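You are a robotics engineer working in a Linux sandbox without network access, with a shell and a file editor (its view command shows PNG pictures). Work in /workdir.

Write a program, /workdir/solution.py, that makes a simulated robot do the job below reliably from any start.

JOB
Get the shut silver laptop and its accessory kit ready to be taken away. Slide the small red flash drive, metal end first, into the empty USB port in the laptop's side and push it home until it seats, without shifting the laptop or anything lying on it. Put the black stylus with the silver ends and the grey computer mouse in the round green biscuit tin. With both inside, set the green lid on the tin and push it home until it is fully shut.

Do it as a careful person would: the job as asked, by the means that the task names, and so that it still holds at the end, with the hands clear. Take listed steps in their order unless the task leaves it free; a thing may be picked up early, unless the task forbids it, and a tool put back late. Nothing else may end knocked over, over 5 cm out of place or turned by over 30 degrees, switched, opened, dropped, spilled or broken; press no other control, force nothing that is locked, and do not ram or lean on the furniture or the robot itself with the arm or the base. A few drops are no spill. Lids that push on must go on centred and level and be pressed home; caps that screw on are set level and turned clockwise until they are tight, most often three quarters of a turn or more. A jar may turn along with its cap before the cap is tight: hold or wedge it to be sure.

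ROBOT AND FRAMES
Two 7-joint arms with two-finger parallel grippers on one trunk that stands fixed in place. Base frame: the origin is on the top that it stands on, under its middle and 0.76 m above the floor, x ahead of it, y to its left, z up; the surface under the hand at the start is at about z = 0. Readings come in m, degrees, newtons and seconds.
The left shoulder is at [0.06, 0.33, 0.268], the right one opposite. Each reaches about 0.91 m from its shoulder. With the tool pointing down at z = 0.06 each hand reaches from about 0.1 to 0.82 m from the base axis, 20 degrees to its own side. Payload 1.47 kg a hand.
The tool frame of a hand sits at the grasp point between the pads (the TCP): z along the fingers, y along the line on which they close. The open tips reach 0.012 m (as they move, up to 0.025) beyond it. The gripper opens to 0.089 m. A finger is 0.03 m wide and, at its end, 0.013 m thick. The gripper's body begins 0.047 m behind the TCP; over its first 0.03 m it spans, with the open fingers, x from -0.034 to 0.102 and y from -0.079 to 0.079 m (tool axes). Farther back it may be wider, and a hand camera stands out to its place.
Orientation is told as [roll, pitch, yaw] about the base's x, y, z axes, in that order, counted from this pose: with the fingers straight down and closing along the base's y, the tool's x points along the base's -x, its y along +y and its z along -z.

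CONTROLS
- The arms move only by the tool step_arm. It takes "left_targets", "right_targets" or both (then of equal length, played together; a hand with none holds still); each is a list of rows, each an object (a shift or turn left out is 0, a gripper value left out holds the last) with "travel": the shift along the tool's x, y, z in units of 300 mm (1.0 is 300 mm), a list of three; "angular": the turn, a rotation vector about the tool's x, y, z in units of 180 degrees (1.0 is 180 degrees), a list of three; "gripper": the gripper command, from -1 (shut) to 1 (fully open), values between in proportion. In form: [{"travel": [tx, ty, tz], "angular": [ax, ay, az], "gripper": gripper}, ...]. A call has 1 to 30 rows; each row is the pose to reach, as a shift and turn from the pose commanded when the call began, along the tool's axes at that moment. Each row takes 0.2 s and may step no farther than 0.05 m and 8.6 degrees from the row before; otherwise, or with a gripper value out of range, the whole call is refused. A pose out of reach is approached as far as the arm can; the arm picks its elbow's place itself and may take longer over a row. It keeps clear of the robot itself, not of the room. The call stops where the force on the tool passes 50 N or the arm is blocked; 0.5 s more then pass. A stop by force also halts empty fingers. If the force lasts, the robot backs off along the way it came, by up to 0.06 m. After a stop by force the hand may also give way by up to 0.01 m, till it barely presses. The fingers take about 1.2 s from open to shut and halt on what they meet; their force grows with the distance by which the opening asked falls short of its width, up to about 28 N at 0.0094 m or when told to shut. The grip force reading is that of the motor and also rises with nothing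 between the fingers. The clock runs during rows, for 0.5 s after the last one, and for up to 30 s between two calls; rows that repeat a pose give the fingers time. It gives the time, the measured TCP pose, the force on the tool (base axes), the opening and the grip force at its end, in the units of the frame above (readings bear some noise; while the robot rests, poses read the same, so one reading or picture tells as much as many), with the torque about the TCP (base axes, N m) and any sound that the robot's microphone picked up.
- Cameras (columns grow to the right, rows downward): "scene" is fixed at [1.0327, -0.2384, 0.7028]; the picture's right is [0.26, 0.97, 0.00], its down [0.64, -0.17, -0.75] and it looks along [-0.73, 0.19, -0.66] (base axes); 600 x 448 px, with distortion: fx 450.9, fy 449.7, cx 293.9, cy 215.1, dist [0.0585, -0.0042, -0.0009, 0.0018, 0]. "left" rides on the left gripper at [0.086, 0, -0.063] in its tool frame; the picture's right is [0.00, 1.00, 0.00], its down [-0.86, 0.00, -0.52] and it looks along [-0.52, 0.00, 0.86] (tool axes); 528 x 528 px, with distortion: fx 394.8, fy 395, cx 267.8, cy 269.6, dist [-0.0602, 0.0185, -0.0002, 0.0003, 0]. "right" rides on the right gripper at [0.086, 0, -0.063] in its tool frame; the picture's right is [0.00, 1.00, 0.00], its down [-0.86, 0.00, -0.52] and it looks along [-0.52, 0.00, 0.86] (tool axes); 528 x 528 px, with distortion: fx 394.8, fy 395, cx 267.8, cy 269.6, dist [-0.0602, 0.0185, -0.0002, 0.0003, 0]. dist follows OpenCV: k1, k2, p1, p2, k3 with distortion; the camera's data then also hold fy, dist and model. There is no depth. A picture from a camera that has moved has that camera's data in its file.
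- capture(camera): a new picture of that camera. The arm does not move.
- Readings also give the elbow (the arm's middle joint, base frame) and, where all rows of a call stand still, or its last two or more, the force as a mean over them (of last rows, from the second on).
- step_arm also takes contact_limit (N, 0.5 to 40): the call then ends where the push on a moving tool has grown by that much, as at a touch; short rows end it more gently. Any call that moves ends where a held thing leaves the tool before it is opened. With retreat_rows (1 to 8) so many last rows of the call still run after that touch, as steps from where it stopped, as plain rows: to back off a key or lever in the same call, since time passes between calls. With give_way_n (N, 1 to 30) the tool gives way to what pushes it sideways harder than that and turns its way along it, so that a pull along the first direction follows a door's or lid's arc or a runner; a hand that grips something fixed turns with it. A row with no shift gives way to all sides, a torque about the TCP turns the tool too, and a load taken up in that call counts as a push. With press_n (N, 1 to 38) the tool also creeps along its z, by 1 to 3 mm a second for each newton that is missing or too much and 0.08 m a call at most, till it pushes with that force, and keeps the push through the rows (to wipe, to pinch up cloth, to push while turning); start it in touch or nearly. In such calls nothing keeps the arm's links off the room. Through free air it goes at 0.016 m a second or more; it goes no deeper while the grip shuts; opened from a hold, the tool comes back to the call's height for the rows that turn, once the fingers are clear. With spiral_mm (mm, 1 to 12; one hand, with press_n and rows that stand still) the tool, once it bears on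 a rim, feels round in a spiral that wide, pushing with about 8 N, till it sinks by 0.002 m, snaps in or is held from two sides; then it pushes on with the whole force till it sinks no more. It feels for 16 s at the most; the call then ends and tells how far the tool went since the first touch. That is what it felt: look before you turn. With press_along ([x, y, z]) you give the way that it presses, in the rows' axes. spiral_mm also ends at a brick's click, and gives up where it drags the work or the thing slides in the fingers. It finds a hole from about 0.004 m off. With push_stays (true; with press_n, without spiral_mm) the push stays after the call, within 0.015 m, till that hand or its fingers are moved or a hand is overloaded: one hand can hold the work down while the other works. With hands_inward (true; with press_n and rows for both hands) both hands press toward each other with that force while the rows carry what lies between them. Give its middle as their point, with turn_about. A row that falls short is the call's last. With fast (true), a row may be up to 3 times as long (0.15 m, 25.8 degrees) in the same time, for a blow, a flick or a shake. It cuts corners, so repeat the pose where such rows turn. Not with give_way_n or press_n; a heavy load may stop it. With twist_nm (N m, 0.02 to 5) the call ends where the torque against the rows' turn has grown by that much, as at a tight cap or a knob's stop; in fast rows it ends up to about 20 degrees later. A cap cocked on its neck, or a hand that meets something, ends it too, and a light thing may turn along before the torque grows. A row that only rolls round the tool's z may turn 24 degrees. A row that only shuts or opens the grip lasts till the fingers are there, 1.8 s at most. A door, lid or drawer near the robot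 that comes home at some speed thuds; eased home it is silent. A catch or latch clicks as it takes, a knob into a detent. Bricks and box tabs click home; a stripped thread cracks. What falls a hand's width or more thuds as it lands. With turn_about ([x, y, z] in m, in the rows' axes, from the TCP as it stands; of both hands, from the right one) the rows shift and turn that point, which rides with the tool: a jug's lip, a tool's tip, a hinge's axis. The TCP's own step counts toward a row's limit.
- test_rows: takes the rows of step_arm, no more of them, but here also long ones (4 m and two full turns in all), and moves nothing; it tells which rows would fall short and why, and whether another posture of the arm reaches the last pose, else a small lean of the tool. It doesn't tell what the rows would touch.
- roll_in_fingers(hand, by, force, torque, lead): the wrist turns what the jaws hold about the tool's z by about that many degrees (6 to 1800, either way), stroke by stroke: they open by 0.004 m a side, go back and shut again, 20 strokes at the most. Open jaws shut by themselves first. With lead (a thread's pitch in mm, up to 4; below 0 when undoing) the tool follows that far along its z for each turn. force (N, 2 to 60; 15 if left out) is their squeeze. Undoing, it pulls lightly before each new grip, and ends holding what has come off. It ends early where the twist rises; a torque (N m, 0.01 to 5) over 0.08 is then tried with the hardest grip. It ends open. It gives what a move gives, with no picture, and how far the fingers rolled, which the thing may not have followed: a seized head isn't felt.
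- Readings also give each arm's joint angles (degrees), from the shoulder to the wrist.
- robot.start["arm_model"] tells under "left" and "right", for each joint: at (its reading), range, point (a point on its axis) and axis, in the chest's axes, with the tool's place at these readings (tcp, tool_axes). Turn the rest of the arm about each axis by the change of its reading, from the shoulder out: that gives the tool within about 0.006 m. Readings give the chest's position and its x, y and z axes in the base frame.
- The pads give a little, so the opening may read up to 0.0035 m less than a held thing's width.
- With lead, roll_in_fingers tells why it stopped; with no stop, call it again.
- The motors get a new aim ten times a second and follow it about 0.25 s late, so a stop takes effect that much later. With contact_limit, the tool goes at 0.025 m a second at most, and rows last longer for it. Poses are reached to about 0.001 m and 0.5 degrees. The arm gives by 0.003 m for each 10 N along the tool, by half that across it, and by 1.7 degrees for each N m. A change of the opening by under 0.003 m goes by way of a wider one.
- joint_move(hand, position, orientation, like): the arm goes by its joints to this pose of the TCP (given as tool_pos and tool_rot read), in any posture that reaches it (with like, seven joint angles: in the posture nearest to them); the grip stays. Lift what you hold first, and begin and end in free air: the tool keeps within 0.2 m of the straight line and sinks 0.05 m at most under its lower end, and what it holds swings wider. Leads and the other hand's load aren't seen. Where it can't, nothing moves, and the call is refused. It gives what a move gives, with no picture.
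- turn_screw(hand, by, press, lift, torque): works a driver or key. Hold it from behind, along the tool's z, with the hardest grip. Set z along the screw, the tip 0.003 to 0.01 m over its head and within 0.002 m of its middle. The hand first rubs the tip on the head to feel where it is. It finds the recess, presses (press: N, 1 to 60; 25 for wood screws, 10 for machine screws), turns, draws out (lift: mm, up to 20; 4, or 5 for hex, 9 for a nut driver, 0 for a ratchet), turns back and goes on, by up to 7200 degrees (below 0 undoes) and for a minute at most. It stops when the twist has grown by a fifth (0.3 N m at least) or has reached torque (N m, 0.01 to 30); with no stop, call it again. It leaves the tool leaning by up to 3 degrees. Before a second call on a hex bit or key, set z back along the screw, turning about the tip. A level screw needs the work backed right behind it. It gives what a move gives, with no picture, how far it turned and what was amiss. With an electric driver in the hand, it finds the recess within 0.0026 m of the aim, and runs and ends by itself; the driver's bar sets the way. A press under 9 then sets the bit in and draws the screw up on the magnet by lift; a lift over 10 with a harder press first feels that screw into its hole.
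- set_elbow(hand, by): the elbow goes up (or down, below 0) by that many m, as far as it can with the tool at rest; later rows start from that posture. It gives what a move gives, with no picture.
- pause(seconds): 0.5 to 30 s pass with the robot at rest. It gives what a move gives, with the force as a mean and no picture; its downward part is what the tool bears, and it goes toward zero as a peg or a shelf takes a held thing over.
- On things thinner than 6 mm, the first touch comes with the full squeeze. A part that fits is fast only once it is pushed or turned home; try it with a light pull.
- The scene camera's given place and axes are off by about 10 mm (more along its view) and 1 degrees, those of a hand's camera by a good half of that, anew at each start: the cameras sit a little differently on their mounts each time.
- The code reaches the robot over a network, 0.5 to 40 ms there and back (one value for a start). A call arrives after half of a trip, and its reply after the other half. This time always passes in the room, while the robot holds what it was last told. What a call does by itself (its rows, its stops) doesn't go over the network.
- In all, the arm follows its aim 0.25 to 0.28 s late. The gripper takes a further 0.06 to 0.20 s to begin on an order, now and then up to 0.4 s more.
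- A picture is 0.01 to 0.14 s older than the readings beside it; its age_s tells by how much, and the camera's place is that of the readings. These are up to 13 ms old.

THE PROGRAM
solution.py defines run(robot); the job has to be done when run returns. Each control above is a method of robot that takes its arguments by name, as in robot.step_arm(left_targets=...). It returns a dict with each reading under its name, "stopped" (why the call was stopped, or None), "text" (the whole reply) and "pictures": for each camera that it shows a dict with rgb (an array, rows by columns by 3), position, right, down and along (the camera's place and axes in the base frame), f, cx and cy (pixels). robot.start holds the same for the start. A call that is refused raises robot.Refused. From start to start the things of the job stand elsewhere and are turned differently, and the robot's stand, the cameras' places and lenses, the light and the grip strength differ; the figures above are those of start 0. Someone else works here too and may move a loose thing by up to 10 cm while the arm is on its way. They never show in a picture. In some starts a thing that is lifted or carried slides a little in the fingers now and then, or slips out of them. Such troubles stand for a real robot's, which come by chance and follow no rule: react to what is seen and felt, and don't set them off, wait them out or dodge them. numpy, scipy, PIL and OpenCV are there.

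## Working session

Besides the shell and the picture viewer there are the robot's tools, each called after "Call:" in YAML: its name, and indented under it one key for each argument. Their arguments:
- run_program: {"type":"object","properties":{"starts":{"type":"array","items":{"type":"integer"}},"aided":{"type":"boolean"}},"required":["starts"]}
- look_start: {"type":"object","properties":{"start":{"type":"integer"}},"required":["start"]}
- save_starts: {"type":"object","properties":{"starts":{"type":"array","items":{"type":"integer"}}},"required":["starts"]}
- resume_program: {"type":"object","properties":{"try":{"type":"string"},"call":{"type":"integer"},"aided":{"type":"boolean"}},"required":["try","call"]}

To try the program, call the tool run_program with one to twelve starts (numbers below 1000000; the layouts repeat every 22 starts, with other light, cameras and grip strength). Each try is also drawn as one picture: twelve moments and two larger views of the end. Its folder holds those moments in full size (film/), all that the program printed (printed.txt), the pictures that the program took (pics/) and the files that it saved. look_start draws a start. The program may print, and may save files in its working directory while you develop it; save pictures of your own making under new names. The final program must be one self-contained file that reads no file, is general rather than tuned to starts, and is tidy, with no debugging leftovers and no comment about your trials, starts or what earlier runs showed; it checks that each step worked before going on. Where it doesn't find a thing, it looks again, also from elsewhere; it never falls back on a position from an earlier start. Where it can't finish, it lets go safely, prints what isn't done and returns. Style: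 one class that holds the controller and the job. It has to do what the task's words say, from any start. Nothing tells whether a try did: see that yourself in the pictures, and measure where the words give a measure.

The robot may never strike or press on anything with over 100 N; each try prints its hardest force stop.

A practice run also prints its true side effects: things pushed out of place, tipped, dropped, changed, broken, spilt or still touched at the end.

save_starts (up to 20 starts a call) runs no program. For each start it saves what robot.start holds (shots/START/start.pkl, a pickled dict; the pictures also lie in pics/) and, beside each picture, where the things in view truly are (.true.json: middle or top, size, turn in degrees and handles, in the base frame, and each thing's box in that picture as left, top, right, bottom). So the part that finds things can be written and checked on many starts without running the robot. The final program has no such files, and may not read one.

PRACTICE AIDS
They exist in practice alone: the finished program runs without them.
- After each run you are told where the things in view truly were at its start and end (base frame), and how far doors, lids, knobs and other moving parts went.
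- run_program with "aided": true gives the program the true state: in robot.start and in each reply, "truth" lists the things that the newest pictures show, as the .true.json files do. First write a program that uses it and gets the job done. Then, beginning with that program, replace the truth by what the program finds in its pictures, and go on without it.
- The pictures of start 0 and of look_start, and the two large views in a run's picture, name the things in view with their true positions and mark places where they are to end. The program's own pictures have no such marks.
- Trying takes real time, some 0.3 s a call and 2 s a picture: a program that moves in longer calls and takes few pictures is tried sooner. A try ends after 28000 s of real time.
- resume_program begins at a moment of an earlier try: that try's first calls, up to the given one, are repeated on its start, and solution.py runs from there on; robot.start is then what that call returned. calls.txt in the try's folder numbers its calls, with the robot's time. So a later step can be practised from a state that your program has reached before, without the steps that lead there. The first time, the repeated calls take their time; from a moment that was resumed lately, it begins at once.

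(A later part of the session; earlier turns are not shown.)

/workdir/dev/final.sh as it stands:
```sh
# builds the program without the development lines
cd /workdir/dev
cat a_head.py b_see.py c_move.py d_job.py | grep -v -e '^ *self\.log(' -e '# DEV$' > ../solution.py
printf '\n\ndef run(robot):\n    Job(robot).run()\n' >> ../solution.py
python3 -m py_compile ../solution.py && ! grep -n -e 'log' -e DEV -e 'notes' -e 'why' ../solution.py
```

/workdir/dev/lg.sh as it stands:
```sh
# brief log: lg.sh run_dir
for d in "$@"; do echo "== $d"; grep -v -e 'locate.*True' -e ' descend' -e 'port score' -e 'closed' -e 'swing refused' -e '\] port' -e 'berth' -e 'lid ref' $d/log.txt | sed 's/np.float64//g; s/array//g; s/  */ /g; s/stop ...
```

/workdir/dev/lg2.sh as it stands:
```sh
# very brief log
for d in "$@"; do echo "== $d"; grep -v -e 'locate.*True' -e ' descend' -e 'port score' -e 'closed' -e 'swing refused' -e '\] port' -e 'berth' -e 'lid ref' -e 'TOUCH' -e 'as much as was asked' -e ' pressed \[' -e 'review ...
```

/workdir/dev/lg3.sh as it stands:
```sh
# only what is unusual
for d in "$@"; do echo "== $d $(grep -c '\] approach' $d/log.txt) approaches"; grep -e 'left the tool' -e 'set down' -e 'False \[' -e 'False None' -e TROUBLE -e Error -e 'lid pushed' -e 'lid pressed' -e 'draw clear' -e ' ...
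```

```bash
cd /workdir; sh dev/lg3.sh runs/039_*
```

```text
== runs/039_start1078 4 approaches
[291] lid pushed [ 0.001 -0.0007 0. -0.1 0.2 0.1 ] True
[297] lid pressed 0.0002
== runs/039_start1079 6 approaches
[134] set down drive True 0.0149
[423] lid pushed [ 0.0004 -0.0004 0.0003 0.1 0.2 0. ] True
[429] lid pressed 0.0002
== runs/039_start1080 5 approaches
[132] set down drive True 0.0152
[323] lid pushed [-0.0002 0.0003 0.0029 0.4 0. 0.1 ] True
[329] lid pressed 0.0005
== runs/039_start1081 4 approaches
[292] lid pushed [ 0.0006 -0.0004 -0.0002 0. 0.1 0.2 ] True
[298] lid pressed 0.0008
== runs/039_start1082 4 approaches
[307] lid pushed [ 0.0006 -0.0003 -0.0004 0.1 0.1 0.3 ] True
[312] lid pressed 0.0002
== runs/039_start1083 5 approaches
[304] stop left [ 0.2868 0.2972 0.1748 179.7 0.2 -0.1 ] the held thing left the tool None
[304] set down lid False 0.0
[352] lid pushed [-0.0003 -0.001 -0.0002 0. 0.1 0.1 ] True
[357] lid pressed 0.0005
== runs/039_start1084 4 approaches
[305] lid pushed [ 0.0011 -0.0005 -0. 0. 0. -0.1 ] True
[311] lid pressed 0.0006
== runs/039_start1085 6 approaches
[236] draw clear [-0.0023 0.0104]
[241] stop right [ 0.0165 -0.1783 0.1648 160. 24.4 0. ] the held thing left the tool None
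[241] set down mouse False 0.0001
[252] in tin mouse 0.45 [ 0.049 0.017 112. ]
[317] draw clear [-0.0016 0.0192]
[323] stop right [ 0.0558 -0.0991 0.1653 -160.3 29.4 0. ] the held thing left the tool; the commanded pose is 
[323] set down mouse False 0.0
[334] in tin mouse 0.45 [ 0.049 0.018 112. ]
[372] locate tin False [0.2389 0.0783 0. ]
[427] draw clear [0.0217 0.0039]
[450] lid pushed [-0.0079 -0.0029 0.0043 0.2 1.2 1. ] True
[456] lid pressed -0.0003
== runs/039_start1086 6 approaches
[148] set down drive True 0.0146
[340] stop left [ 0.2818 0.2379 0.1752 150. 0. 0.1 ] the held thing left the tool None
[340] set down lid False 0.0
[388] lid pushed [ 0.0007 -0.0003 0.0032 0.1 -0.1 0.2 ] True
[394] lid pressed -8.5222e-07
== runs/039_start1087 6 approaches
[152] set down drive True 0.0148
[286] locate mouse False [ 0.0726 -0.1939 85.13 ]
[381] draw clear [0.0011 0.0135]
[437] draw clear [ 0.0228 -0.0027]
[450] lid pushed [0.0001 0.0002 0.0002 0. 0. 0.2 ] True
[455] lid pressed -0.0005
== runs/039_start1088 4 approaches
[309] lid pushed [ 0.0012 -0.0006 -0.0006 0.1 -0.1 0.4 ] True
[314] lid pressed 0.0002
```

```bash
cd /workdir; f(){ sed 's/np.float64//g; s/array//g; s/  */ /g; s/stopped in row [0-9]* ([a-z]* hand): //; s/the force on the tool changed by as much as was asked.*/TOUCH/; s/\(\.[0-9]\{4\}\)[0-9]*/\1/g' | cut -c1-150; }; echo 1079; awk -F'[][]' '$2>170 && $2<340' runs/039_start1079/log.txt | f; echo 1085;  awk -F'[][]' '$2>340' runs/039_start1085/log.txt | f; echo 1087; awk -F'[][]' '$2>270 && $2<400' runs/039_start1087/log.txt | f
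```

```text
1079
[174] pressed [ 0.6548 -0.2359 0.0312 94.7 0.3 0.5 ] snap it sank and bears again, or is held from two side [[0.78, -4.57, 0.68], [-0.0029, 0.0116, -0
[174] depth 0.0112 [ 0.6528 -0.2033 94.8908]
[186] locate stylus True [ 0.4185 -0.5188 0.2184] 0.81/0.80 0.81/0.88
[192] approach stylus right (0, 180, 12, 0) ((0.0), (0.0), (0.263), 0) [-52. -24. 18. 135. 16. 59. -42.]
[194] locate stylus True [ 0.4175 -0.519 0.5651] 0.74/0.82 0.74/0.88
[194] descend stylus shift [-1.0587 -0.2081 0. 0.3467 0. 0. ]
[203] locate stylus True [ 0.4187 -0.5192 0.3026] 0.73/0.61 0.73/0.70
[203] descend stylus shift [ 1.1832 -0.1919 -0. -0.2625 0. 0. ]
[205] closed stylus 0.0091 [ 0.4112 -0.5198 0.0276 -179.3 11.9 0. ]
[205] berth stylus 0.12 ((-0.2719), ([ 0.2039, -0.1505, 0.0362, -164.3 , 11.9 , -12. ]))
[213] locate tin True [ 0.1907 -0.1233 -0. ] 0.43/0.72 0.62/0.72
[222] lowered -0.0019 0.0091
[235] locate tin True [ 0.1908 -0.1241 0.0001] 0.99/1.00 0.99/1.00
[235] in tin stylus 1.0 [ 0.022 -0.031 12. ]
[246] locate mouse True [ 0.1641 -0.5273 158.6988] 0.93/0.88 0.93/0.88
[250] approach mouse right (0, 180, 12, 0) ((0.39), (4.7), (0.227), 0) [-73. -44. 13. 145. 1. 88. 137.]
[253] locate mouse True [ 0.1632 -0.5274 158.3809] 0.93/0.92 0.93/0.92
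[253] descend mouse shift [-0.8879 -0.1152 0. -0.3179 0. 0. ]
[258] stop right [ 0.166 -0.5286 0.054 -21.8 12. 0. ] TOUCH
[259] stop right [ 0.1661 -0.5287 0.0536 -21.9 11.8 0.3 ] TOUCH
[321] locate tin True [ 0.1906 -0.124 0. ] 0.99/1.00 0.99/1.00
[330] locate mouse True [ 0.1663 -0.5889 151.921 ] 0.95/0.97
[337] approach mouse right (0, 0, 12, 0) ((0.0), (0.0), (0.277), 0) [-83. -49. 6. 151. 15. 71. -55.]
1085
[346] locate mouse True [ 0.0131 -0.1437 134.8965] 0.95/0.86 0.37/0.63
[353] approach mouse left (0, 180, 0, 0) ((0.52), (0.1), (0.142), (0.005)) [ 95. -0. 1. 110. 0. 70. -129.]
[356] locate mouse True [ 0.0129 -0.1451 138.7747] 0.95/0.81 0.95/0.81
[356] descend mouse shift [-0.1888 -1.4713 0. 3.8782 0. 0. ]
[364] locate mouse True [ 0.0143 -0.1467 138.1404] 0.67/0.79 0.67/0.79
[364] descend mouse shift [ 1.4357 -1.5314 -0. -0.6343 0. 0. ]
[366] closed mouse 0.0626 [ 0.0123 -0.1462 0.0237 -41.6 0. 0.4 ]
[366] berth mouse 0.53 ((1.8895), ([0.2536, 0.0842, 0.0279, 3.4 , 0. , 0. ]))
[372] locate tin False [0.2389 0.0783 0. ]
[375] locate tin True [0.2405 0.0782 0.0001] 0.37/0.59 0.62/0.59
[383] stop left [ 0.255 0.0838 0.0326 3.5 -0.2 0.1 ] TOUCH
[384] stop left [ 0.2551 0.0837 0.0324 3.5 -0.2 0.1 ] TOUCH
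[384] lowered 0.0044 0.0625
[396] locate tin True [0.2388 0.0786 0. ] 0.99/1.00 0.99/1.00
[396] in tin mouse 0.96 [0.016 0.009 4. ]
[410] locate lid True [ 0.23 0.3599 -0.0001] 0.92/1.00 0.92/1.00
[416] approach lid left (0, 180, -12, 0) ((0.3), (0.0), (0.123), 0) [ -8. -52. 0. 148. -2. 95. -8.]
[419] locate lid True [0.2297 0.3601 0.0001] 0.76/0.99 0.76/0.99
[419] descend lid shift [-0.2604 0.2091 0. 0. 0. 0. ]
[427] closed lid 0.0212 [ 0.2332 0.3604 0.0477 -180. -12.1 0. ]
[427] draw clear [0.0217 0.0039]
[438] stop left [ 0.2425 0.0788 0.1327 180. -12.2 0. ] TOUCH
[440] stop left [ 0.2424 0.0787 0.1327 180. -12.2 0. ] TOUCH
[440] lid lowered [ 0.0001 0.0001 0.014 0. -0.1 0. ] False
[450] pressed [ 0.2344 0.0757 0.123 -179.8 -10.9 1. ] snap it sank and bears again, or is held from two sides [[-1.34, 1.36, 7.04], [-0.008, -0.003, -
[450] lid pushed [-0.0079 -0.0029 0.0043 0.2 1.2 1. ] True
[454] stop left [ 0.235 0.0753 0.1157 -179.9 -10.9 1. ] TOUCH
[454] lid felt 0.0010
[456] pressed [ 0.2353 0.0735 0.1143 -180. -10.6 0.9 ] None [[-5.37, 1.3, 14.76]]
[456] lid pressed -0.0003
[469] locate shut lid True [ 0.2392 0.0762 -0. ] 0.86/1.00 0.86/1.00
[469] review shut lid [ 0.3302 -2.4034 -0.0001]
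[480] locate plugged drive True [ 0.6038 0.0255 94.4756] 0.60/0.96 0.62/0.96
[480] review plugged drive [-0.4972 -1.3954 -0.4762]
1087
[274] approach mouse right (0.012, 180, -12, 0) ((1.57), (9.5), (0.06), 0) [ 82. -57. 2. 151. 1. 99. -3.]
[276] locate mouse True [ 0.0726 -0.1939 85.13 ] 0.77/0.87 0.77/0.87
[276] descend mouse shift [ 1.1992 -0.6027 0. -1.3125 0. 0. ]
[286] locate mouse False [ 0.0726 -0.1939 85.13 ]
[349] locate tin True [0.2043 0.0603 0. ] 0.99/1.00 0.99/1.00
[361] locate mouse True [ 0.0712 -0.1933 85.8582] 0.95/0.86 0.95/0.86
[368] approach mouse left (0.012, 0, 25, 0) ((2.62), (14.1), (0.049), (0.024)) [ 41. -15. 44. 130. 22. 38. -23.]
[370] locate mouse True [ 0.0713 -0.193 86.1207] 0.89/0.86 0.89/0.86
[370] descend mouse shift [ 0.0521 0.3427 -0. 0.2625 0. 0. ]
[379] locate mouse True [ 0.0716 -0.1928 86.7173] 0.80/0.87 0.80/0.86
[379] descend mouse shift [0.1482 0.1687 0. 0.5966 0. 0. ]
[381] closed mouse 0.0636 [ 0.0731 -0.1764 0.0276 86. 24.9 0.2 ]
[381] draw clear [0.0011 0.0135]
[383] berth mouse 0.48 ((1.9224), ([ 0.1877, 0.0672, 0.046 , 371. , 13. , 0. ]))
[390] locate tin True [0.2042 0.0615 0.0001] 0.51/0.77 0.62/0.77
[397] lowered -0.0006 0.0627
```

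```bash
cd /workdir; sh dev/final.sh; wc -l solution.py; awk 'length>120' solution.py | wc -l; python3 -m pyflakes solution.py 2>&1 | head; grep -n -e 'open(' -e 'pickle' -e 'truth' -e 'kept' -e 'print(' solution.py; md5sum solution.py; cp solution.py dev/old/final_v21.py
```

```text
189:        tint, cool, light = np.log(green / red * wood[0] / wood[1]), blue / green, green / wood[1]
340:        shade = np.log(self.colours(view, grid).sum(axis=0))
378:        slope = ndimage.gaussian_gradient_magnitude(np.log(self.colours(view, floor).sum(axis=0)), 1.0)
744:        """Opens the fingers a little, notes where the load is left and lifts the hand clear."""
982 solution.py
0
python3.13: No module named pyflakes
425:        """How deep points lie in the room that is kept free round the arms' columns and the post between them."""
971:                print(f"Stopped because {trouble}. Not done: {', '.join(what for what, _ in steps[number:])}.")
978:        print("The drive is plugged in, and the tin is shut with the stylus and the mouse inside.")
ce15f1584a9750669b141ed50a34e186  solution.py
```

Call:
run_program:
  starts: [1089,1090,1091,1092,1093,1094,1095,1096,1097,1098,1099]

```text
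start 1089: the program ran to its end; ended at 327 s after 191 calls; force stops 0; side effects: none; picture: runs/040_start1089/film.png
truly, at the start (base frame, m): stylus middle [0.472, -0.045, 0.005], turned -41.0 degrees; tin top [0.257, 0.177, 0.004], turned 174.0 degrees; computer mouse middle [0.102, -0.176, 0.019], turned -108.0 degrees; biscuit tin middle [0.257, 0.177, 0.043], turned 174.0 degrees; kitchen scale tare button middle [0.503, 0.335, 0.06], slid to -0.0 (shut 0.0, open 0.002); flash drive middle [0.486, 0.08, 0.004], turned -90.0 degrees; pencil middle [0.669, -0.144, 0.089], turned -9.0 degrees; lid middle [0.28, 0.51, 0.017], turned -90.0 degrees; kitchen scale middle [0.589, 0.39, 0.053], turned -90.0 degrees; stylus stand middle [0.575, -0.11, 0.025], turned -90.0 degrees; mug middle [0.48, -0.21, 0.053], turned 115.0 degrees; laptop lid middle [0.548, 0.35, 0.014], turned to -0.0 degrees (shut 0.0, open 105.0); notebook middle [0.59, 0.39, 0.037], turned 0.0 degrees; memory card middle [0.342, -0.115, 0.001], turned -20.0 degrees; notebook middle [0.59, 0.39, 0.025], turned 0.0 degrees; pen middle [0.683, -0.172, 0.075], turned 49.0 degrees
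truly, at the end (base frame, m): biscuit tin middle [0.257, 0.177, 0.043], turned 174.0 degrees; memory card middle [0.625, 0.198, 0.009], turned 5.0 degrees; flash drive middle [0.654, 0.182, 0.009], turned 5.0 degrees; kitchen scale tare button middle [0.503, 0.335, 0.06], slid to -0.0 (shut 0.0, open 0.002); kitchen scale middle [0.589, 0.39, 0.053], turned -90.0 degrees; notebook middle [0.59, 0.39, 0.037], turned 0.0 degrees; laptop lid middle [0.548, 0.35, 0.014], turned to -0.0 degrees (shut 0.0, open 105.0); laptop middle [0.55, 0.35, 0.007], turned -85.0 degrees; notebook middle [0.59, 0.39, 0.025], turned 0.0 degrees; pencil middle [0.669, -0.144, 0.089], turned -9.0 degrees; pen middle [0.719, -0.128, 0.075], turned -132.0 degrees; marker pen middle [0.697, -0.133, 0.072], turned 37.0 degrees; lid middle [0.257, 0.177, 0.088], turned -90.0 degrees; stylus stand middle [0.575, -0.11, 0.025], turned -90.0 degrees; pencil middle [0.732, -0.155, 0.089], turned 170.0 degrees; pen middle [0.683, -0.172, 0.075], turned 49.0 degrees
truly, parts that move: kitchen scale tare button slides from 0 (shut) to 2 (open) mm: -0 at the start, -0 to -0 on the way, -0 at the end; laptop lid turns from 0 (shut) to 105 (open) degrees: -0 at the start, -0 to -0 on the way, -0 at the end; kitchen timer dial turns from 0 (shut) to 355 (open) degrees: 0 at the start, 0 to 0 on the way, 0 at the end
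The drive is plugged in, and the tin is shut with the stylus and the mouse inside.

start 1090: the program ran to its end; ended at 365 s after 216 calls; force stops 0; side effects: none; picture: runs/040_start1090/film.png
truly, at the start (base frame, m): stylus middle [0.319, -0.363, 0.005], turned -86.0 degrees; tin top [0.209, -0.152, 0.004], turned -172.0 degrees; computer mouse middle [0.106, -0.518, 0.019], turned -165.0 degrees; biscuit tin middle [0.209, -0.152, 0.043], turned -172.0 degrees; kitchen scale tare button middle [0.503, -0.065, 0.06], slid to -0.0 (shut 0.0, open 0.002); flash drive middle [0.486, -0.32, 0.004], turned -90.0 degrees; memory card middle [0.342, -0.515, 0.001], turned -20.0 degrees; kitchen scale middle [0.589, -0.01, 0.053], turned -90.0 degrees; notebook middle [0.59, -0.01, 0.037], turned 0.0 degrees; laptop lid middle [0.548, -0.05, 0.014], turned to -0.0 degrees (shut 0.0, open 105.0); lid middle [0.28, 0.11, 0.017], turned -90.0 degrees; notebook middle [0.59, -0.01, 0.025], turned 0.0 degrees; mug middle [0.48, -0.61, 0.053], turned 115.0 degrees; laptop middle [0.55, -0.05, 0.007], turned -85.0 degrees; stylus stand middle [0.575, -0.51, 0.025], turned -90.0 degrees; pencil middle [0.669, -0.544, 0.089], turned -9.0 degrees
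truly, at the end (base frame, m): biscuit tin middle [0.208, -0.152, 0.043], turned -172.0 degrees; memory card middle [0.625, -0.202, 0.009], turned 5.0 degrees; flash drive middle [0.654, -0.218, 0.009], turned 5.0 degrees; kitchen scale tare button middle [0.503, -0.065, 0.06], slid to -0.0 (shut 0.0, open 0.002); kitchen scale middle [0.589, -0.01, 0.053], turned -90.0 degrees; laptop lid middle [0.548, -0.05, 0.014], turned to -0.0 degrees (shut 0.0, open 105.0); notebook middle [0.59, -0.01, 0.037], turned 0.0 degrees; laptop middle [0.55, -0.05, 0.007], turned -85.0 degrees; folded glasses middle [0.228, 0.67, 0.021], turned -86.0 degrees; notebook middle [0.59, -0.01, 0.025], turned 0.0 degrees; glasses case middle [0.28, 0.85, 0.02], turned -80.0 degrees; stylus stand middle [0.575, -0.51, 0.025], turned -90.0 degrees; power bank middle [0.315, 0.57, 0.012], turned -90.0 degrees
truly, parts that move: kitchen scale tare button slides from 0 (shut) to 2 (open) mm: -0 at the start, -0 to -0 on the way, -0 at the end; laptop lid turns from 0 (shut) to 105 (open) degrees: -0 at the start, -0 to -0 on the way, -0 at the end
The drive is plugged in, and the tin is shut with the stylus and the mouse inside.

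start 1091: the program ran to its end; ended at 417 s after 260 calls; force stops 0; side effects: none; picture: runs/040_start1091/film.png
truly, at the start (base frame, m): stylus middle [0.169, 0.017, 0.005], turned -150.0 degrees; tin top [0.307, 0.209, 0.004], turned -178.0 degrees; computer mouse middle [0.151, -0.206, 0.019], turned 121.0 degrees; biscuit tin middle [0.307, 0.209, 0.043], turned -178.0 degrees; kitchen scale tare button middle [0.503, 0.335, 0.06], slid to -0.0 (shut 0.0, open 0.002); lid middle [0.28, 0.51, 0.017], turned -90.0 degrees; kitchen scale middle [0.589, 0.39, 0.053], turned -90.0 degrees; pencil middle [0.669, -0.144, 0.089], turned -9.0 degrees; laptop lid middle [0.548, 0.35, 0.014], turned to -0.0 degrees (shut 0.0, open 105.0); notebook middle [0.59, 0.39, 0.037], turned 0.0 degrees; mug middle [0.48, -0.21, 0.053], turned 115.0 degrees; stylus stand middle [0.575, -0.11, 0.025], turned -90.0 degrees; flash drive middle [0.486, 0.08, 0.004], turned -90.0 degrees; notebook middle [0.59, 0.39, 0.025], turned 0.0 degrees; laptop middle [0.55, 0.35, 0.007], turned -85.0 degrees; memory card middle [0.342, -0.115, 0.001], turned -20.0 degrees
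truly, at the end (base frame, m): biscuit tin middle [0.307, 0.208, 0.043], turned -178.0 degrees; memory card middle [0.625, 0.198, 0.009], turned 5.0 degrees; flash drive middle [0.654, 0.182, 0.009], turned 5.0 degrees; kitchen scale tare button middle [0.503, 0.335, 0.06], slid to -0.0 (shut 0.0, open 0.002); kitchen scale middle [0.589, 0.39, 0.053], turned -90.0 degrees; notebook middle [0.59, 0.39, 0.037], turned 0.0 degrees; laptop lid middle [0.548, 0.35, 0.014], turned to -0.0 degrees (shut 0.0, open 105.0); laptop middle [0.55, 0.35, 0.007], turned -85.0 degrees; notebook middle [0.59, 0.39, 0.025], turned 0.0 degrees; lid middle [0.307, 0.208, 0.088], turned -90.0 degrees; pencil middle [0.669, -0.144, 0.089], turned -9.0 degrees; pen middle [0.719, -0.128, 0.075], turned -132.0 degrees; marker pen middle [0.697, -0.133, 0.072], turned 37.0 degrees; stylus stand middle [0.575, -0.11, 0.025], turned -90.0 degrees; pencil middle [0.732, -0.155, 0.089], turned 170.0 degrees; pen pot middle [0.7, -0.149, 0.049], turned -70.0 degrees
truly, parts that move: kitchen scale tare button slides from 0 (shut) to 2 (open) mm: -0 at the start, -0 to -0 on the way, -0 at the end; laptop lid turns from 0 (shut) to 105 (open) degrees: -0 at the start, -0 to -0 on the way, -0 at the end; kitchen timer dial turns from 0 (shut) to 355 (open) degrees: 0 at the start, 0 to 0 on the way, 0 at the end
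The drive is plugged in, and the tin is shut with the stylus and the mouse inside.

start 1092: the program ran to its end; ended at 319 s after 178 calls; force stops 0; side effects: none; picture: runs/040_start1092/film.png
truly, at the start (base frame, m): stylus middle [0.38, -0.257, 0.005], turned 83.0 degrees; tin top [0.23, -0.03, 0.004], turned -82.0 degrees; computer mouse middle [0.142, -0.203, 0.019], turned 71.0 degrees; biscuit tin middle [0.23, -0.03, 0.043], turned -82.0 degrees; mug middle [0.48, -0.31, 0.053], turned 115.0 degrees; memory card middle [0.342, -0.215, 0.001], turned -20.0 degrees; pencil middle [0.669, -0.244, 0.089], turned -9.0 degrees; stylus stand middle [0.575, -0.21, 0.025], turned -90.0 degrees; coaster middle [0.487, -0.326, 0.003], turned -90.0 degrees; kitchen scale tare button middle [0.503, 0.235, 0.06], slid to -0.0 (shut 0.0, open 0.002); flash drive middle [0.486, -0.02, 0.004], turned -90.0 degrees; pen middle [0.683, -0.272, 0.075], turned 49.0 degrees; stylus middle [0.262, -0.31, 0.005], turned -82.0 degrees; marker pen middle [0.697, -0.233, 0.072], turned 37.0 degrees; pen middle [0.719, -0.228, 0.075], turned -132.0 degrees; pen middle [0.709, -0.276, 0.075], turned 111.0 degrees
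truly, at the end (base frame, m): biscuit tin middle [0.23, -0.031, 0.043], turned -82.0 degrees; memory card middle [0.625, 0.098, 0.009], turned 5.0 degrees; flash drive middle [0.654, 0.082, 0.009], turned 5.0 degrees; kitchen scale tare button middle [0.503, 0.235, 0.06], slid to -0.0 (shut 0.0, open 0.002); kitchen scale middle [0.589, 0.29, 0.053], turned -90.0 degrees; notebook middle [0.59, 0.29, 0.037], turned 0.0 degrees; laptop lid middle [0.548, 0.25, 0.014], turned to -0.0 degrees (shut 0.0, open 105.0); laptop middle [0.55, 0.25, 0.007], turned -85.0 degrees; notebook middle [0.59, 0.29, 0.025], turned 0.0 degrees; pencil middle [0.669, -0.244, 0.089], turned -9.0 degrees; pen middle [0.719, -0.228, 0.075], turned -132.0 degrees; marker pen middle [0.697, -0.233, 0.072], turned 37.0 degrees; stylus stand middle [0.575, -0.21, 0.025], turned -90.0 degrees; pen middle [0.683, -0.272, 0.075], turned 49.0 degrees; pen pot middle [0.7, -0.25, 0.049], turned -70.0 degrees
truly, parts that move: kitchen scale tare button slides from 0 (shut) to 2 (open) mm: -0 at the start, -0 to -0 on the way, -0 at the end; kitchen timer dial turns from 0 (shut) to 355 (open) degrees: 0 at the start, 0 to 0 on the way, 0 at the end; laptop lid turns from 0 (shut) to 105 (open) degrees: -0 at the start, -0 to -0 on the way, -0 at the end
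The drive is plugged in, and the tin is shut with the stylus and the mouse inside.

start 1093: the program ran to its end; ended at 536 s after 336 calls; force stops 0; side effects: none; picture: runs/040_start1093/film.png
truly, at the start (base frame, m): stylus middle [0.225, -0.29, 0.005], turned 105.0 degrees; tin top [0.194, 0.046, 0.004], turned 0.0 degrees; computer mouse middle [0.07, -0.166, 0.019], turned -7.0 degrees; biscuit tin middle [0.194, 0.046, 0.043], turned 0.0 degrees; kitchen scale tare button middle [0.453, 0.085, 0.06], slid to -0.0 (shut 0.0, open 0.002); kitchen scale middle [0.539, 0.14, 0.053], turned -90.0 degrees; laptop lid middle [0.498, 0.1, 0.014], turned to -0.0 degrees (shut 0.0, open 105.0); notebook middle [0.54, 0.14, 0.037], turned 0.0 degrees; notebook middle [0.54, 0.14, 0.025], turned 0.0 degrees; laptop middle [0.5, 0.1, 0.007], turned -85.0 degrees; flash drive middle [0.436, -0.17, 0.004], turned -90.0 degrees; lid middle [0.23, 0.26, 0.017], turned -90.0 degrees; pencil middle [0.619, -0.394, 0.089], turned -9.0 degrees; stylus stand middle [0.525, -0.36, 0.025], turned -90.0 degrees; mug middle [0.43, -0.46, 0.053], turned 115.0 degrees; memory card middle [0.292, -0.365, 0.001], turned -20.0 degrees
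truly, at the end (base frame, m): biscuit tin middle [0.195, 0.045, 0.043], turned 0.0 degrees; memory card middle [0.575, -0.052, 0.009], turned 5.0 degrees; flash drive middle [0.604, -0.068, 0.009], turned 5.0 degrees; kitchen scale tare button middle [0.453, 0.085, 0.06], slid to -0.0 (shut 0.0, open 0.002); kitchen scale middle [0.539, 0.14, 0.053], turned -90.0 degrees; laptop lid middle [0.498, 0.1, 0.014], turned to -0.0 degrees (shut 0.0, open 105.0); notebook middle [0.54, 0.14, 0.037], turned 0.0 degrees; laptop middle [0.5, 0.1, 0.007], turned -85.0 degrees; notebook middle [0.54, 0.14, 0.025], turned 0.0 degrees; pencil middle [0.619, -0.394, 0.089], turned -9.0 degrees; pen middle [0.669, -0.378, 0.075], turned -132.0 degrees; marker pen middle [0.647, -0.383, 0.072], turned 37.0 degrees; stylus stand middle [0.525, -0.36, 0.025], turned -90.0 degrees; pencil middle [0.682, -0.405, 0.089], turned 170.0 degrees; pen middle [0.633, -0.422, 0.075], turned 49.0 degrees; pen middle [0.659, -0.426, 0.075], turned 111.0 degrees
truly, parts that move: kitchen scale tare button slides from 0 (shut) to 2 (open) mm: -0 at the start, -0 to -0 on the way, -0 at the end; laptop lid turns from 0 (shut) to 105 (open) degrees: -0 at the start, -0 to -0 on the way, -0 at the end; kitchen timer dial turns from 0 (shut) to 355 (open) degrees: 0 at the start, 0 to 0 on the way, 0 at the end
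The drive is plugged in, and the tin is shut with the stylus and the mouse inside.

start 1094: the program ran to its end; ended at 370 s after 212 calls; force stops 0; side effects: none; picture: runs/040_start1094/film.png
truly, at the start (base frame, m): stylus middle [0.205, -0.243, 0.005], turned -177.0 degrees; tin top [0.253, 0.037, 0.004], turned -31.0 degrees; computer mouse middle [0.299, -0.156, 0.019], turned 105.0 degrees; biscuit tin middle [0.253, 0.037, 0.043], turned -31.0 degrees; kitchen scale tare button middle [0.503, 0.135, 0.06], slid to -0.0 (shut 0.0, open 0.002); kitchen scale middle [0.589, 0.19, 0.053], turned -90.0 degrees; notebook middle [0.59, 0.19, 0.037], turned 0.0 degrees; laptop lid middle [0.548, 0.15, 0.014], turned to -0.0 degrees (shut 0.0, open 105.0); notebook middle [0.59, 0.19, 0.025], turned 0.0 degrees; laptop middle [0.55, 0.15, 0.007], turned -85.0 degrees; lid middle [0.28, 0.31, 0.017], turned -90.0 degrees; flash drive middle [0.486, -0.12, 0.004], turned -90.0 degrees; memory card middle [0.625, -0.002, 0.009], turned 5.0 degrees; memory card middle [0.342, -0.315, 0.001], turned -20.0 degrees; mug middle [0.48, -0.41, 0.053], turned 115.0 degrees; stylus stand middle [0.575, -0.31, 0.025], turned -90.0 degrees
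truly, at the end (base frame, m): biscuit tin middle [0.253, 0.037, 0.043], turned -31.0 degrees; memory card middle [0.625, -0.001, 0.009], turned 5.0 degrees; flash drive middle [0.654, -0.018, 0.009], turned 5.0 degrees; kitchen scale tare button middle [0.503, 0.135, 0.06], slid to -0.0 (shut 0.0, open 0.002); kitchen scale middle [0.589, 0.19, 0.053], turned -90.0 degrees; laptop lid middle [0.548, 0.15, 0.014], turned to -0.0 degrees (shut 0.0, open 105.0); notebook middle [0.59, 0.19, 0.037], turned 0.0 degrees; laptop middle [0.55, 0.15, 0.007], turned -85.0 degrees; notebook middle [0.59, 0.19, 0.025], turned 0.0 degrees; pencil middle [0.669, -0.344, 0.089], turned -9.0 degrees; pen middle [0.719, -0.328, 0.075], turned -132.0 degrees; marker pen middle [0.697, -0.333, 0.072], turned 37.0 degrees; stylus stand middle [0.575, -0.31, 0.025], turned -90.0 degrees; pen pot middle [0.7, -0.349, 0.049], turned -70.0 degrees; lid middle [0.253, 0.037, 0.088], turned -90.0 degrees; charging cord middle [0.373, 0.634, 0.002]
truly, parts that move: kitchen scale tare button slides from 0 (shut) to 2 (open) mm: -0 at the start, -0 to -0 on the way, -0 at the end; laptop lid turns from 0 (shut) to 105 (open) degrees: -0 at the start, -0 to -0 on the way, -0 at the end; kitchen timer dial turns from 0 (shut) to 355 (open) degrees: 0 at the start, 0 to 0 on the way, 0 at the end
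The drive is plugged in, and the tin is shut with the stylus and the mouse inside.

start 1095: the program ran to its end; ended at 322 s after 185 calls; force stops 0; side effects: none; picture: runs/040_start1095/film.png
truly, at the start (base frame, m): stylus middle [0.507, -0.067, 0.005], turned 43.0 degrees; computer mouse middle [0.058, -0.186, 0.019], turned -30.0 degrees; biscuit tin middle [0.173, 0.007, 0.043], turned 99.0 degrees; kitchen scale tare button middle [0.453, 0.285, 0.06], slid to -0.0 (shut 0.0, open 0.002); kitchen scale middle [0.539, 0.34, 0.053], turned -90.0 degrees; laptop lid middle [0.498, 0.3, 0.014], turned to -0.0 degrees (shut 0.0, open 105.0); notebook middle [0.54, 0.34, 0.037], turned 0.0 degrees; mug middle [0.43, -0.26, 0.053], turned 115.0 degrees; laptop middle [0.5, 0.3, 0.007], turned -85.0 degrees; memory card middle [0.292, -0.165, 0.001], turned -20.0 degrees; notebook middle [0.54, 0.34, 0.025], turned 0.0 degrees; flash drive middle [0.436, 0.03, 0.004], turned -90.0 degrees; stylus stand middle [0.525, -0.16, 0.025], turned -90.0 degrees; pencil middle [0.619, -0.194, 0.089], turned -9.0 degrees; memory card middle [0.575, 0.148, 0.009], turned 5.0 degrees; coaster middle [0.438, -0.276, 0.003], turned -90.0 degrees
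truly, at the end (base frame, m): biscuit tin middle [0.173, 0.006, 0.043], turned 99.0 degrees; memory card middle [0.575, 0.148, 0.009], turned 5.0 degrees; flash drive middle [0.604, 0.132, 0.009], turned 5.0 degrees; kitchen scale tare button middle [0.453, 0.285, 0.06], slid to -0.0 (shut 0.0, open 0.002); kitchen scale middle [0.539, 0.34, 0.053], turned -90.0 degrees; notebook middle [0.54, 0.34, 0.037], turned 0.0 degrees; laptop lid middle [0.498, 0.3, 0.014], turned to -0.0 degrees (shut 0.0, open 105.0); laptop middle [0.5, 0.3, 0.007], turned -85.0 degrees; notebook middle [0.54, 0.34, 0.025], turned 0.0 degrees; pencil middle [0.619, -0.194, 0.089], turned -9.0 degrees; pen middle [0.669, -0.178, 0.075], turned -132.0 degrees; marker pen middle [0.647, -0.183, 0.072], turned 37.0 degrees; stylus stand middle [0.525, -0.16, 0.025], turned -90.0 degrees; pencil middle [0.682, -0.205, 0.089], turned 170.0 degrees; pen middle [0.633, -0.222, 0.075], turned 49.0 degrees; pen pot middle [0.65, -0.199, 0.049], turned -70.0 degrees
truly, parts that move: kitchen scale tare button slides from 0 (shut) to 2 (open) mm: -0 at the start, -0 to -0 on the way, -0 at the end; laptop lid turns from 0 (shut) to 105 (open) degrees: -0 at the start, -0 to -0 on the way, -0 at the end; kitchen timer dial turns from 0 (shut) to 355 (open) degrees: 0 at the start, 0 to 0 on the way, 0 at the end
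The drive is plugged in, and the tin is shut with the stylus and the mouse inside.

start 1096: the program ran to its end; ended at 325 s after 183 calls; force stops 0; side effects: none; picture: runs/040_start1096/film.png
truly, at the start (base frame, m): stylus middle [0.542, -0.245, 0.005], turned 3.0 degrees; tin top [0.226, 0.079, 0.004], turned -8.0 degrees; computer mouse middle [0.107, -0.143, 0.019], turned 126.0 degrees; biscuit tin middle [0.226, 0.079, 0.043], turned -8.0 degrees; kitchen scale tare button middle [0.503, 0.135, 0.06], slid to -0.0 (shut 0.0, open 0.002); kitchen scale middle [0.589, 0.19, 0.053], turned -90.0 degrees; notebook middle [0.59, 0.19, 0.037], turned 0.0 degrees; laptop lid middle [0.548, 0.15, 0.014], turned to -0.0 degrees (shut 0.0, open 105.0); notebook middle [0.59, 0.19, 0.025], turned 0.0 degrees; laptop middle [0.55, 0.15, 0.007], turned -85.0 degrees; lid middle [0.28, 0.31, 0.017], turned -90.0 degrees; memory card middle [0.625, -0.002, 0.009], turned 5.0 degrees; flash drive middle [0.486, -0.12, 0.004], turned -90.0 degrees; memory card middle [0.342, -0.315, 0.001], turned -20.0 degrees; mug middle [0.48, -0.41, 0.053], turned 115.0 degrees; stylus stand middle [0.575, -0.31, 0.025], turned -90.0 degrees
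truly, at the end (base frame, m): biscuit tin middle [0.226, 0.079, 0.043], turned -8.0 degrees; memory card middle [0.625, -0.002, 0.009], turned 5.0 degrees; flash drive middle [0.653, -0.018, 0.009], turned 5.0 degrees; kitchen scale tare button middle [0.503, 0.135, 0.06], slid to -0.0 (shut 0.0, open 0.002); kitchen scale middle [0.589, 0.19, 0.053], turned -90.0 degrees; folded glasses middle [0.228, 0.87, 0.021], turned -86.0 degrees; laptop lid middle [0.548, 0.15, 0.014], turned to -0.0 degrees (shut 0.0, open 105.0); notebook middle [0.59, 0.19, 0.037], turned 0.0 degrees; laptop middle [0.55, 0.15, 0.007], turned -85.0 degrees; notebook middle [0.59, 0.19, 0.025], turned 0.0 degrees; pencil middle [0.669, -0.344, 0.089], turned -9.0 degrees; marker pen middle [0.697, -0.333, 0.072], turned 37.0 degrees; power bank middle [0.315, 0.77, 0.012], turned -90.0 degrees; stylus stand middle [0.575, -0.31, 0.025], turned -90.0 degrees; pen middle [0.683, -0.372, 0.075], turned 49.0 degrees; pen pot middle [0.7, -0.349, 0.049], turned -70.0 degrees
truly, parts that move: kitchen scale tare button slides from 0 (shut) to 2 (open) mm: -0 at the start, -0 to -0 on the way, -0 at the end; laptop lid turns from 0 (shut) to 105 (open) degrees: -0 at the start, -0 to -0 on the way, -0 at the end; kitchen timer dial turns from 0 (shut) to 355 (open) degrees: 0 at the start, 0 to 0 on the way, 0 at the end
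The drive is plugged in, and the tin is shut with the stylus and the mouse inside.

start 1097: the program ran to its end; ended at 328 s after 188 calls; force stops 0; side effects: none; picture: runs/040_start1097/film.png
truly, at the start (base frame, m): stylus middle [0.351, -0.169, 0.005], turned -164.0 degrees; tin top [0.226, 0.061, 0.004], turned 167.0 degrees; computer mouse middle [0.178, -0.172, 0.019], turned 134.0 degrees; biscuit tin middle [0.226, 0.061, 0.043], turned 167.0 degrees; kitchen scale tare button middle [0.503, 0.135, 0.06], slid to -0.0 (shut 0.0, open 0.002); flash drive middle [0.486, -0.12, 0.004], turned -90.0 degrees; kitchen scale middle [0.589, 0.19, 0.053], turned -90.0 degrees; laptop lid middle [0.548, 0.15, 0.014], turned to -0.0 degrees (shut 0.0, open 105.0); memory card middle [0.342, -0.315, 0.001], turned -20.0 degrees; notebook middle [0.59, 0.19, 0.037], turned 0.0 degrees; laptop middle [0.55, 0.15, 0.007], turned -85.0 degrees; lid middle [0.28, 0.31, 0.017], turned -90.0 degrees; notebook middle [0.59, 0.19, 0.025], turned 0.0 degrees; stylus stand middle [0.575, -0.31, 0.025], turned -90.0 degrees; mug middle [0.48, -0.41, 0.053], turned 115.0 degrees; memory card middle [0.625, -0.002, 0.009], turned 5.0 degrees
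truly, at the end (base frame, m): biscuit tin middle [0.227, 0.061, 0.043], turned 167.0 degrees; flash drive middle [0.653, -0.018, 0.009], turned 5.0 degrees; memory card middle [0.624, -0.002, 0.009], turned 5.0 degrees; kitchen scale tare button middle [0.502, 0.135, 0.06], slid to -0.0 (shut 0.0, open 0.002); kitchen scale middle [0.589, 0.19, 0.053], turned -90.0 degrees; laptop lid middle [0.548, 0.15, 0.014], turned to -0.0 degrees (shut 0.0, open 105.0); notebook middle [0.589, 0.19, 0.037], turned 0.0 degrees; laptop middle [0.55, 0.15, 0.007], turned -85.0 degrees; notebook middle [0.59, 0.19, 0.025], turned 0.0 degrees; stylus stand middle [0.575, -0.31, 0.025], turned -90.0 degrees; pen pot middle [0.7, -0.35, 0.049], turned -70.0 degrees; charging cord middle [0.373, 0.634, 0.002]
truly, parts that move: kitchen scale tare button slides from 0 (shut) to 2 (open) mm: -0 at the start, -0 to -0 on the way, -0 at the end; laptop lid turns from 0 (shut) to 105 (open) degrees: -0 at the start, -0 to -0 on the way, -0 at the end; kitchen timer dial turns from 0 (shut) to 355 (open) degrees: 0 at the start, 0 to 0 on the way, 0 at the end
The drive is plugged in, and the tin is shut with the stylus and the mouse inside.

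start 1098: the program ran to its end; ended at 341 s after 204 calls; force stops 0; side effects: none; picture: runs/040_start1098/film.png
truly, at the start (base frame, m): stylus middle [0.187, -0.223, 0.005], turned -119.0 degrees; tin top [0.162, 0.024, 0.004], turned -90.0 degrees; computer mouse middle [0.459, -0.246, 0.019], turned 27.0 degrees; biscuit tin middle [0.162, 0.024, 0.043], turned -90.0 degrees; kitchen scale tare button middle [0.503, 0.135, 0.06], slid to -0.0 (shut 0.0, open 0.002); kitchen scale middle [0.589, 0.19, 0.053], turned -90.0 degrees; laptop lid middle [0.548, 0.15, 0.014], turned to -0.0 degrees (shut 0.0, open 105.0); memory card middle [0.342, -0.315, 0.001], turned -20.0 degrees; flash drive middle [0.486, -0.12, 0.004], turned -90.0 degrees; notebook middle [0.59, 0.19, 0.037], turned 0.0 degrees; lid middle [0.28, 0.31, 0.017], turned -90.0 degrees; laptop middle [0.55, 0.15, 0.007], turned -85.0 degrees; notebook middle [0.59, 0.19, 0.025], turned 0.0 degrees; mug middle [0.48, -0.41, 0.053], turned 115.0 degrees; stylus stand middle [0.575, -0.31, 0.025], turned -90.0 degrees; stylus middle [0.262, -0.41, 0.005], turned -82.0 degrees
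truly, at the end (base frame, m): biscuit tin middle [0.162, 0.024, 0.043], turned -90.0 degrees; memory card middle [0.625, -0.002, 0.009], turned 5.0 degrees; flash drive middle [0.654, -0.018, 0.009], turned 5.0 degrees; kitchen scale tare button middle [0.503, 0.135, 0.06], slid to -0.0 (shut 0.0, open 0.002); kitchen scale middle [0.589, 0.19, 0.053], turned -90.0 degrees; laptop lid middle [0.548, 0.15, 0.014], turned to -0.0 degrees (shut 0.0, open 105.0); notebook middle [0.59, 0.19, 0.037], turned 0.0 degrees; laptop middle [0.55, 0.15, 0.007], turned -85.0 degrees; notebook middle [0.59, 0.19, 0.025], turned 0.0 degrees; pencil middle [0.669, -0.344, 0.089], turned -9.0 degrees; pen middle [0.719, -0.328, 0.075], turned -132.0 degrees; marker pen middle [0.697, -0.333, 0.072], turned 37.0 degrees; pencil middle [0.732, -0.355, 0.089], turned 170.0 degrees; stylus stand middle [0.575, -0.31, 0.025], turned -90.0 degrees; pen middle [0.683, -0.372, 0.075], turned 49.0 degrees; pen middle [0.709, -0.376, 0.075], turned 111.0 degrees
truly, parts that move: kitchen scale tare button slides from 0 (shut) to 2 (open) mm: -0 at the start, -0 to -0 on the way, -0 at the end; laptop lid turns from 0 (shut) to 105 (open) degrees: -0 at the start, -0 to -0 on the way, -0 at the end; kitchen timer dial turns from 0 (shut) to 355 (open) degrees: 0 at the start, 0 to 0 on the way, 0 at the end
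The drive is plugged in, and the tin is shut with the stylus and the mouse inside.

start 1099: the program ran to its end; ended at 359 s after 207 calls; force stops 0; side effects: none; picture: runs/040_start1099/film.png
truly, at the start (base frame, m): stylus middle [0.396, -0.11, 0.005], turned -138.0 degrees; tin top [0.234, 0.103, 0.004], turned 91.0 degrees; computer mouse middle [0.035, -0.144, 0.019], turned 18.0 degrees; biscuit tin middle [0.234, 0.103, 0.043], turned 91.0 degrees; kitchen scale tare button middle [0.503, 0.235, 0.06], slid to -0.0 (shut 0.0, open 0.002); kitchen scale middle [0.589, 0.29, 0.053], turned -90.0 degrees; laptop lid middle [0.548, 0.25, 0.014], turned to -0.0 degrees (shut 0.0, open 105.0); memory card middle [0.342, -0.215, 0.001], turned -20.0 degrees; notebook middle [0.59, 0.29, 0.037], turned 0.0 degrees; flash drive middle [0.486, -0.02, 0.004], turned -90.0 degrees; laptop middle [0.55, 0.25, 0.007], turned -85.0 degrees; notebook middle [0.59, 0.29, 0.025], turned 0.0 degrees; mug middle [0.48, -0.31, 0.053], turned 115.0 degrees; lid middle [0.28, 0.41, 0.017], turned -90.0 degrees; stylus stand middle [0.575, -0.21, 0.025], turned -90.0 degrees; stylus middle [0.262, -0.31, 0.005], turned -82.0 degrees
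truly, at the end (base frame, m): biscuit tin middle [0.234, 0.102, 0.043], turned 91.0 degrees; memory card middle [0.625, 0.098, 0.009], turned 5.0 degrees; flash drive middle [0.654, 0.082, 0.009], turned 5.0 degrees; kitchen scale tare button middle [0.503, 0.235, 0.06], slid to -0.0 (shut 0.0, open 0.002); kitchen scale middle [0.589, 0.29, 0.053], turned -90.0 degrees; notebook middle [0.59, 0.29, 0.037], turned 0.0 degrees; laptop lid middle [0.548, 0.25, 0.014], turned to -0.0 degrees (shut 0.0, open 105.0); laptop middle [0.55, 0.25, 0.007], turned -85.0 degrees; notebook middle [0.59, 0.29, 0.025], turned 0.0 degrees; pencil middle [0.669, -0.244, 0.089], turned -9.0 degrees; pen middle [0.719, -0.228, 0.075], turned -132.0 degrees; marker pen middle [0.697, -0.233, 0.072], turned 37.0 degrees; stylus stand middle [0.575, -0.21, 0.025], turned -90.0 degrees; pencil middle [0.732, -0.255, 0.089], turned 170.0 degrees; lid middle [0.234, 0.102, 0.088], turned -90.0 degrees; pen middle [0.683, -0.272, 0.075], turned 49.0 degrees
truly, parts that move: kitchen scale tare button slides from 0 (shut) to 2 (open) mm: -0 at the start, -0 to -0 on the way, -0 at the end; laptop lid turns from 0 (shut) to 105 (open) degrees: -0 at the start, -0 to -0 on the way, -0 at the end; kitchen timer dial turns from 0 (shut) to 355 (open) degrees: 0 at the start, 0 to 0 on the way, 0 at the end
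The drive is plugged in, and the tin is shut with the stylus and the mouse inside.
```

```bash
cd /workdir; ls runs/040_start1093; ls runs/040_start1093/pics | tail -4; cat runs/040_start1093/pics/$(ls runs/040_start1093/pics | grep json | tail -1) | head -c 700; echo; for d in runs/040_*; do echo $d $(ls $d/pics/*.png | wc -l) pics; done
cat > dev/e20.py <<'E'
# the last view into the open tin, and the end of each try
import sys,glob,json,cv2,numpy as np
def grey_share(f):
    im=cv2.imread(f); h,s,v=cv2.split(cv2.cvtColor(im,cv2.COLOR_BGR2HSV))
    return ((s<110)&(v>90))[110:300,170:360].mean()
a,b=[],[]
for d in sorted(glob.glob(sys.argv[1])):
    fs=[f for f in sorted(glob.glob(d+'/pics/*.png')) if 'scene' not in f]
    f=next(f for f in fs[-4::-1] if grey_share(f)>0.75)
    im=cv2.imread(f)[50:370,104:424].copy(); cv2.putText(im,d[-4:]+' '+f.split('/')[-1][:3],(4,16),0,0.55,(0,255,255),2); a.append(im)
    im=cv2.imread(sorted(glob.glob(d+'/film/*.png'))[-1]); im=cv2.resize(im,(480,358),interpolation=cv2.INTER_AREA); cv2.putText(im,d[-4:],(4,16),0,0.55,(0,255,255),2); b.append(im)
for ims,out in ((a,'m.png'),(b,'m2.png')):
    while len(ims)%4: ims.append(np.zeros_like(ims[0]))
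    cv2.imwrite('/workdir/dev/'+out,np.vstack([np.hstack(ims[i:i+4]) for i in range(0,len(ims),4)]))
E
python3 dev/e20.py 'runs/040_*'
```

```text
calls.txt
film
film.png
pics
printed.txt
solution.py
372_right.json
372_right.png
376_right.json
376_right.png
{"position": [0.6067, -0.074, 0.3929], "right": [0.4251, -0.9052, -0.0003], "down": [-0.898, -0.4219, 0.125], "along": [-0.1133, -0.0528, -0.9921], "f": 394.8, "cx": 267.8, "cy": 269.6, "fy": 395.0, "dist": [-0.0602, 0.0185, -0.0002, 0.0003, 0], "model": "radial", "age_s": 0.033}
runs/040_start1089 37 pics
runs/040_start1090 43 pics
runs/040_start1091 55 pics
runs/040_start1092 37 pics
runs/040_start1093 64 pics
runs/040_start1094 42 pics
runs/040_start1095 37 pics
runs/040_start1096 37 pics
runs/040_start1097 37 pics
runs/040_start1098 37 pics
runs/040_start1099 42 pics
```

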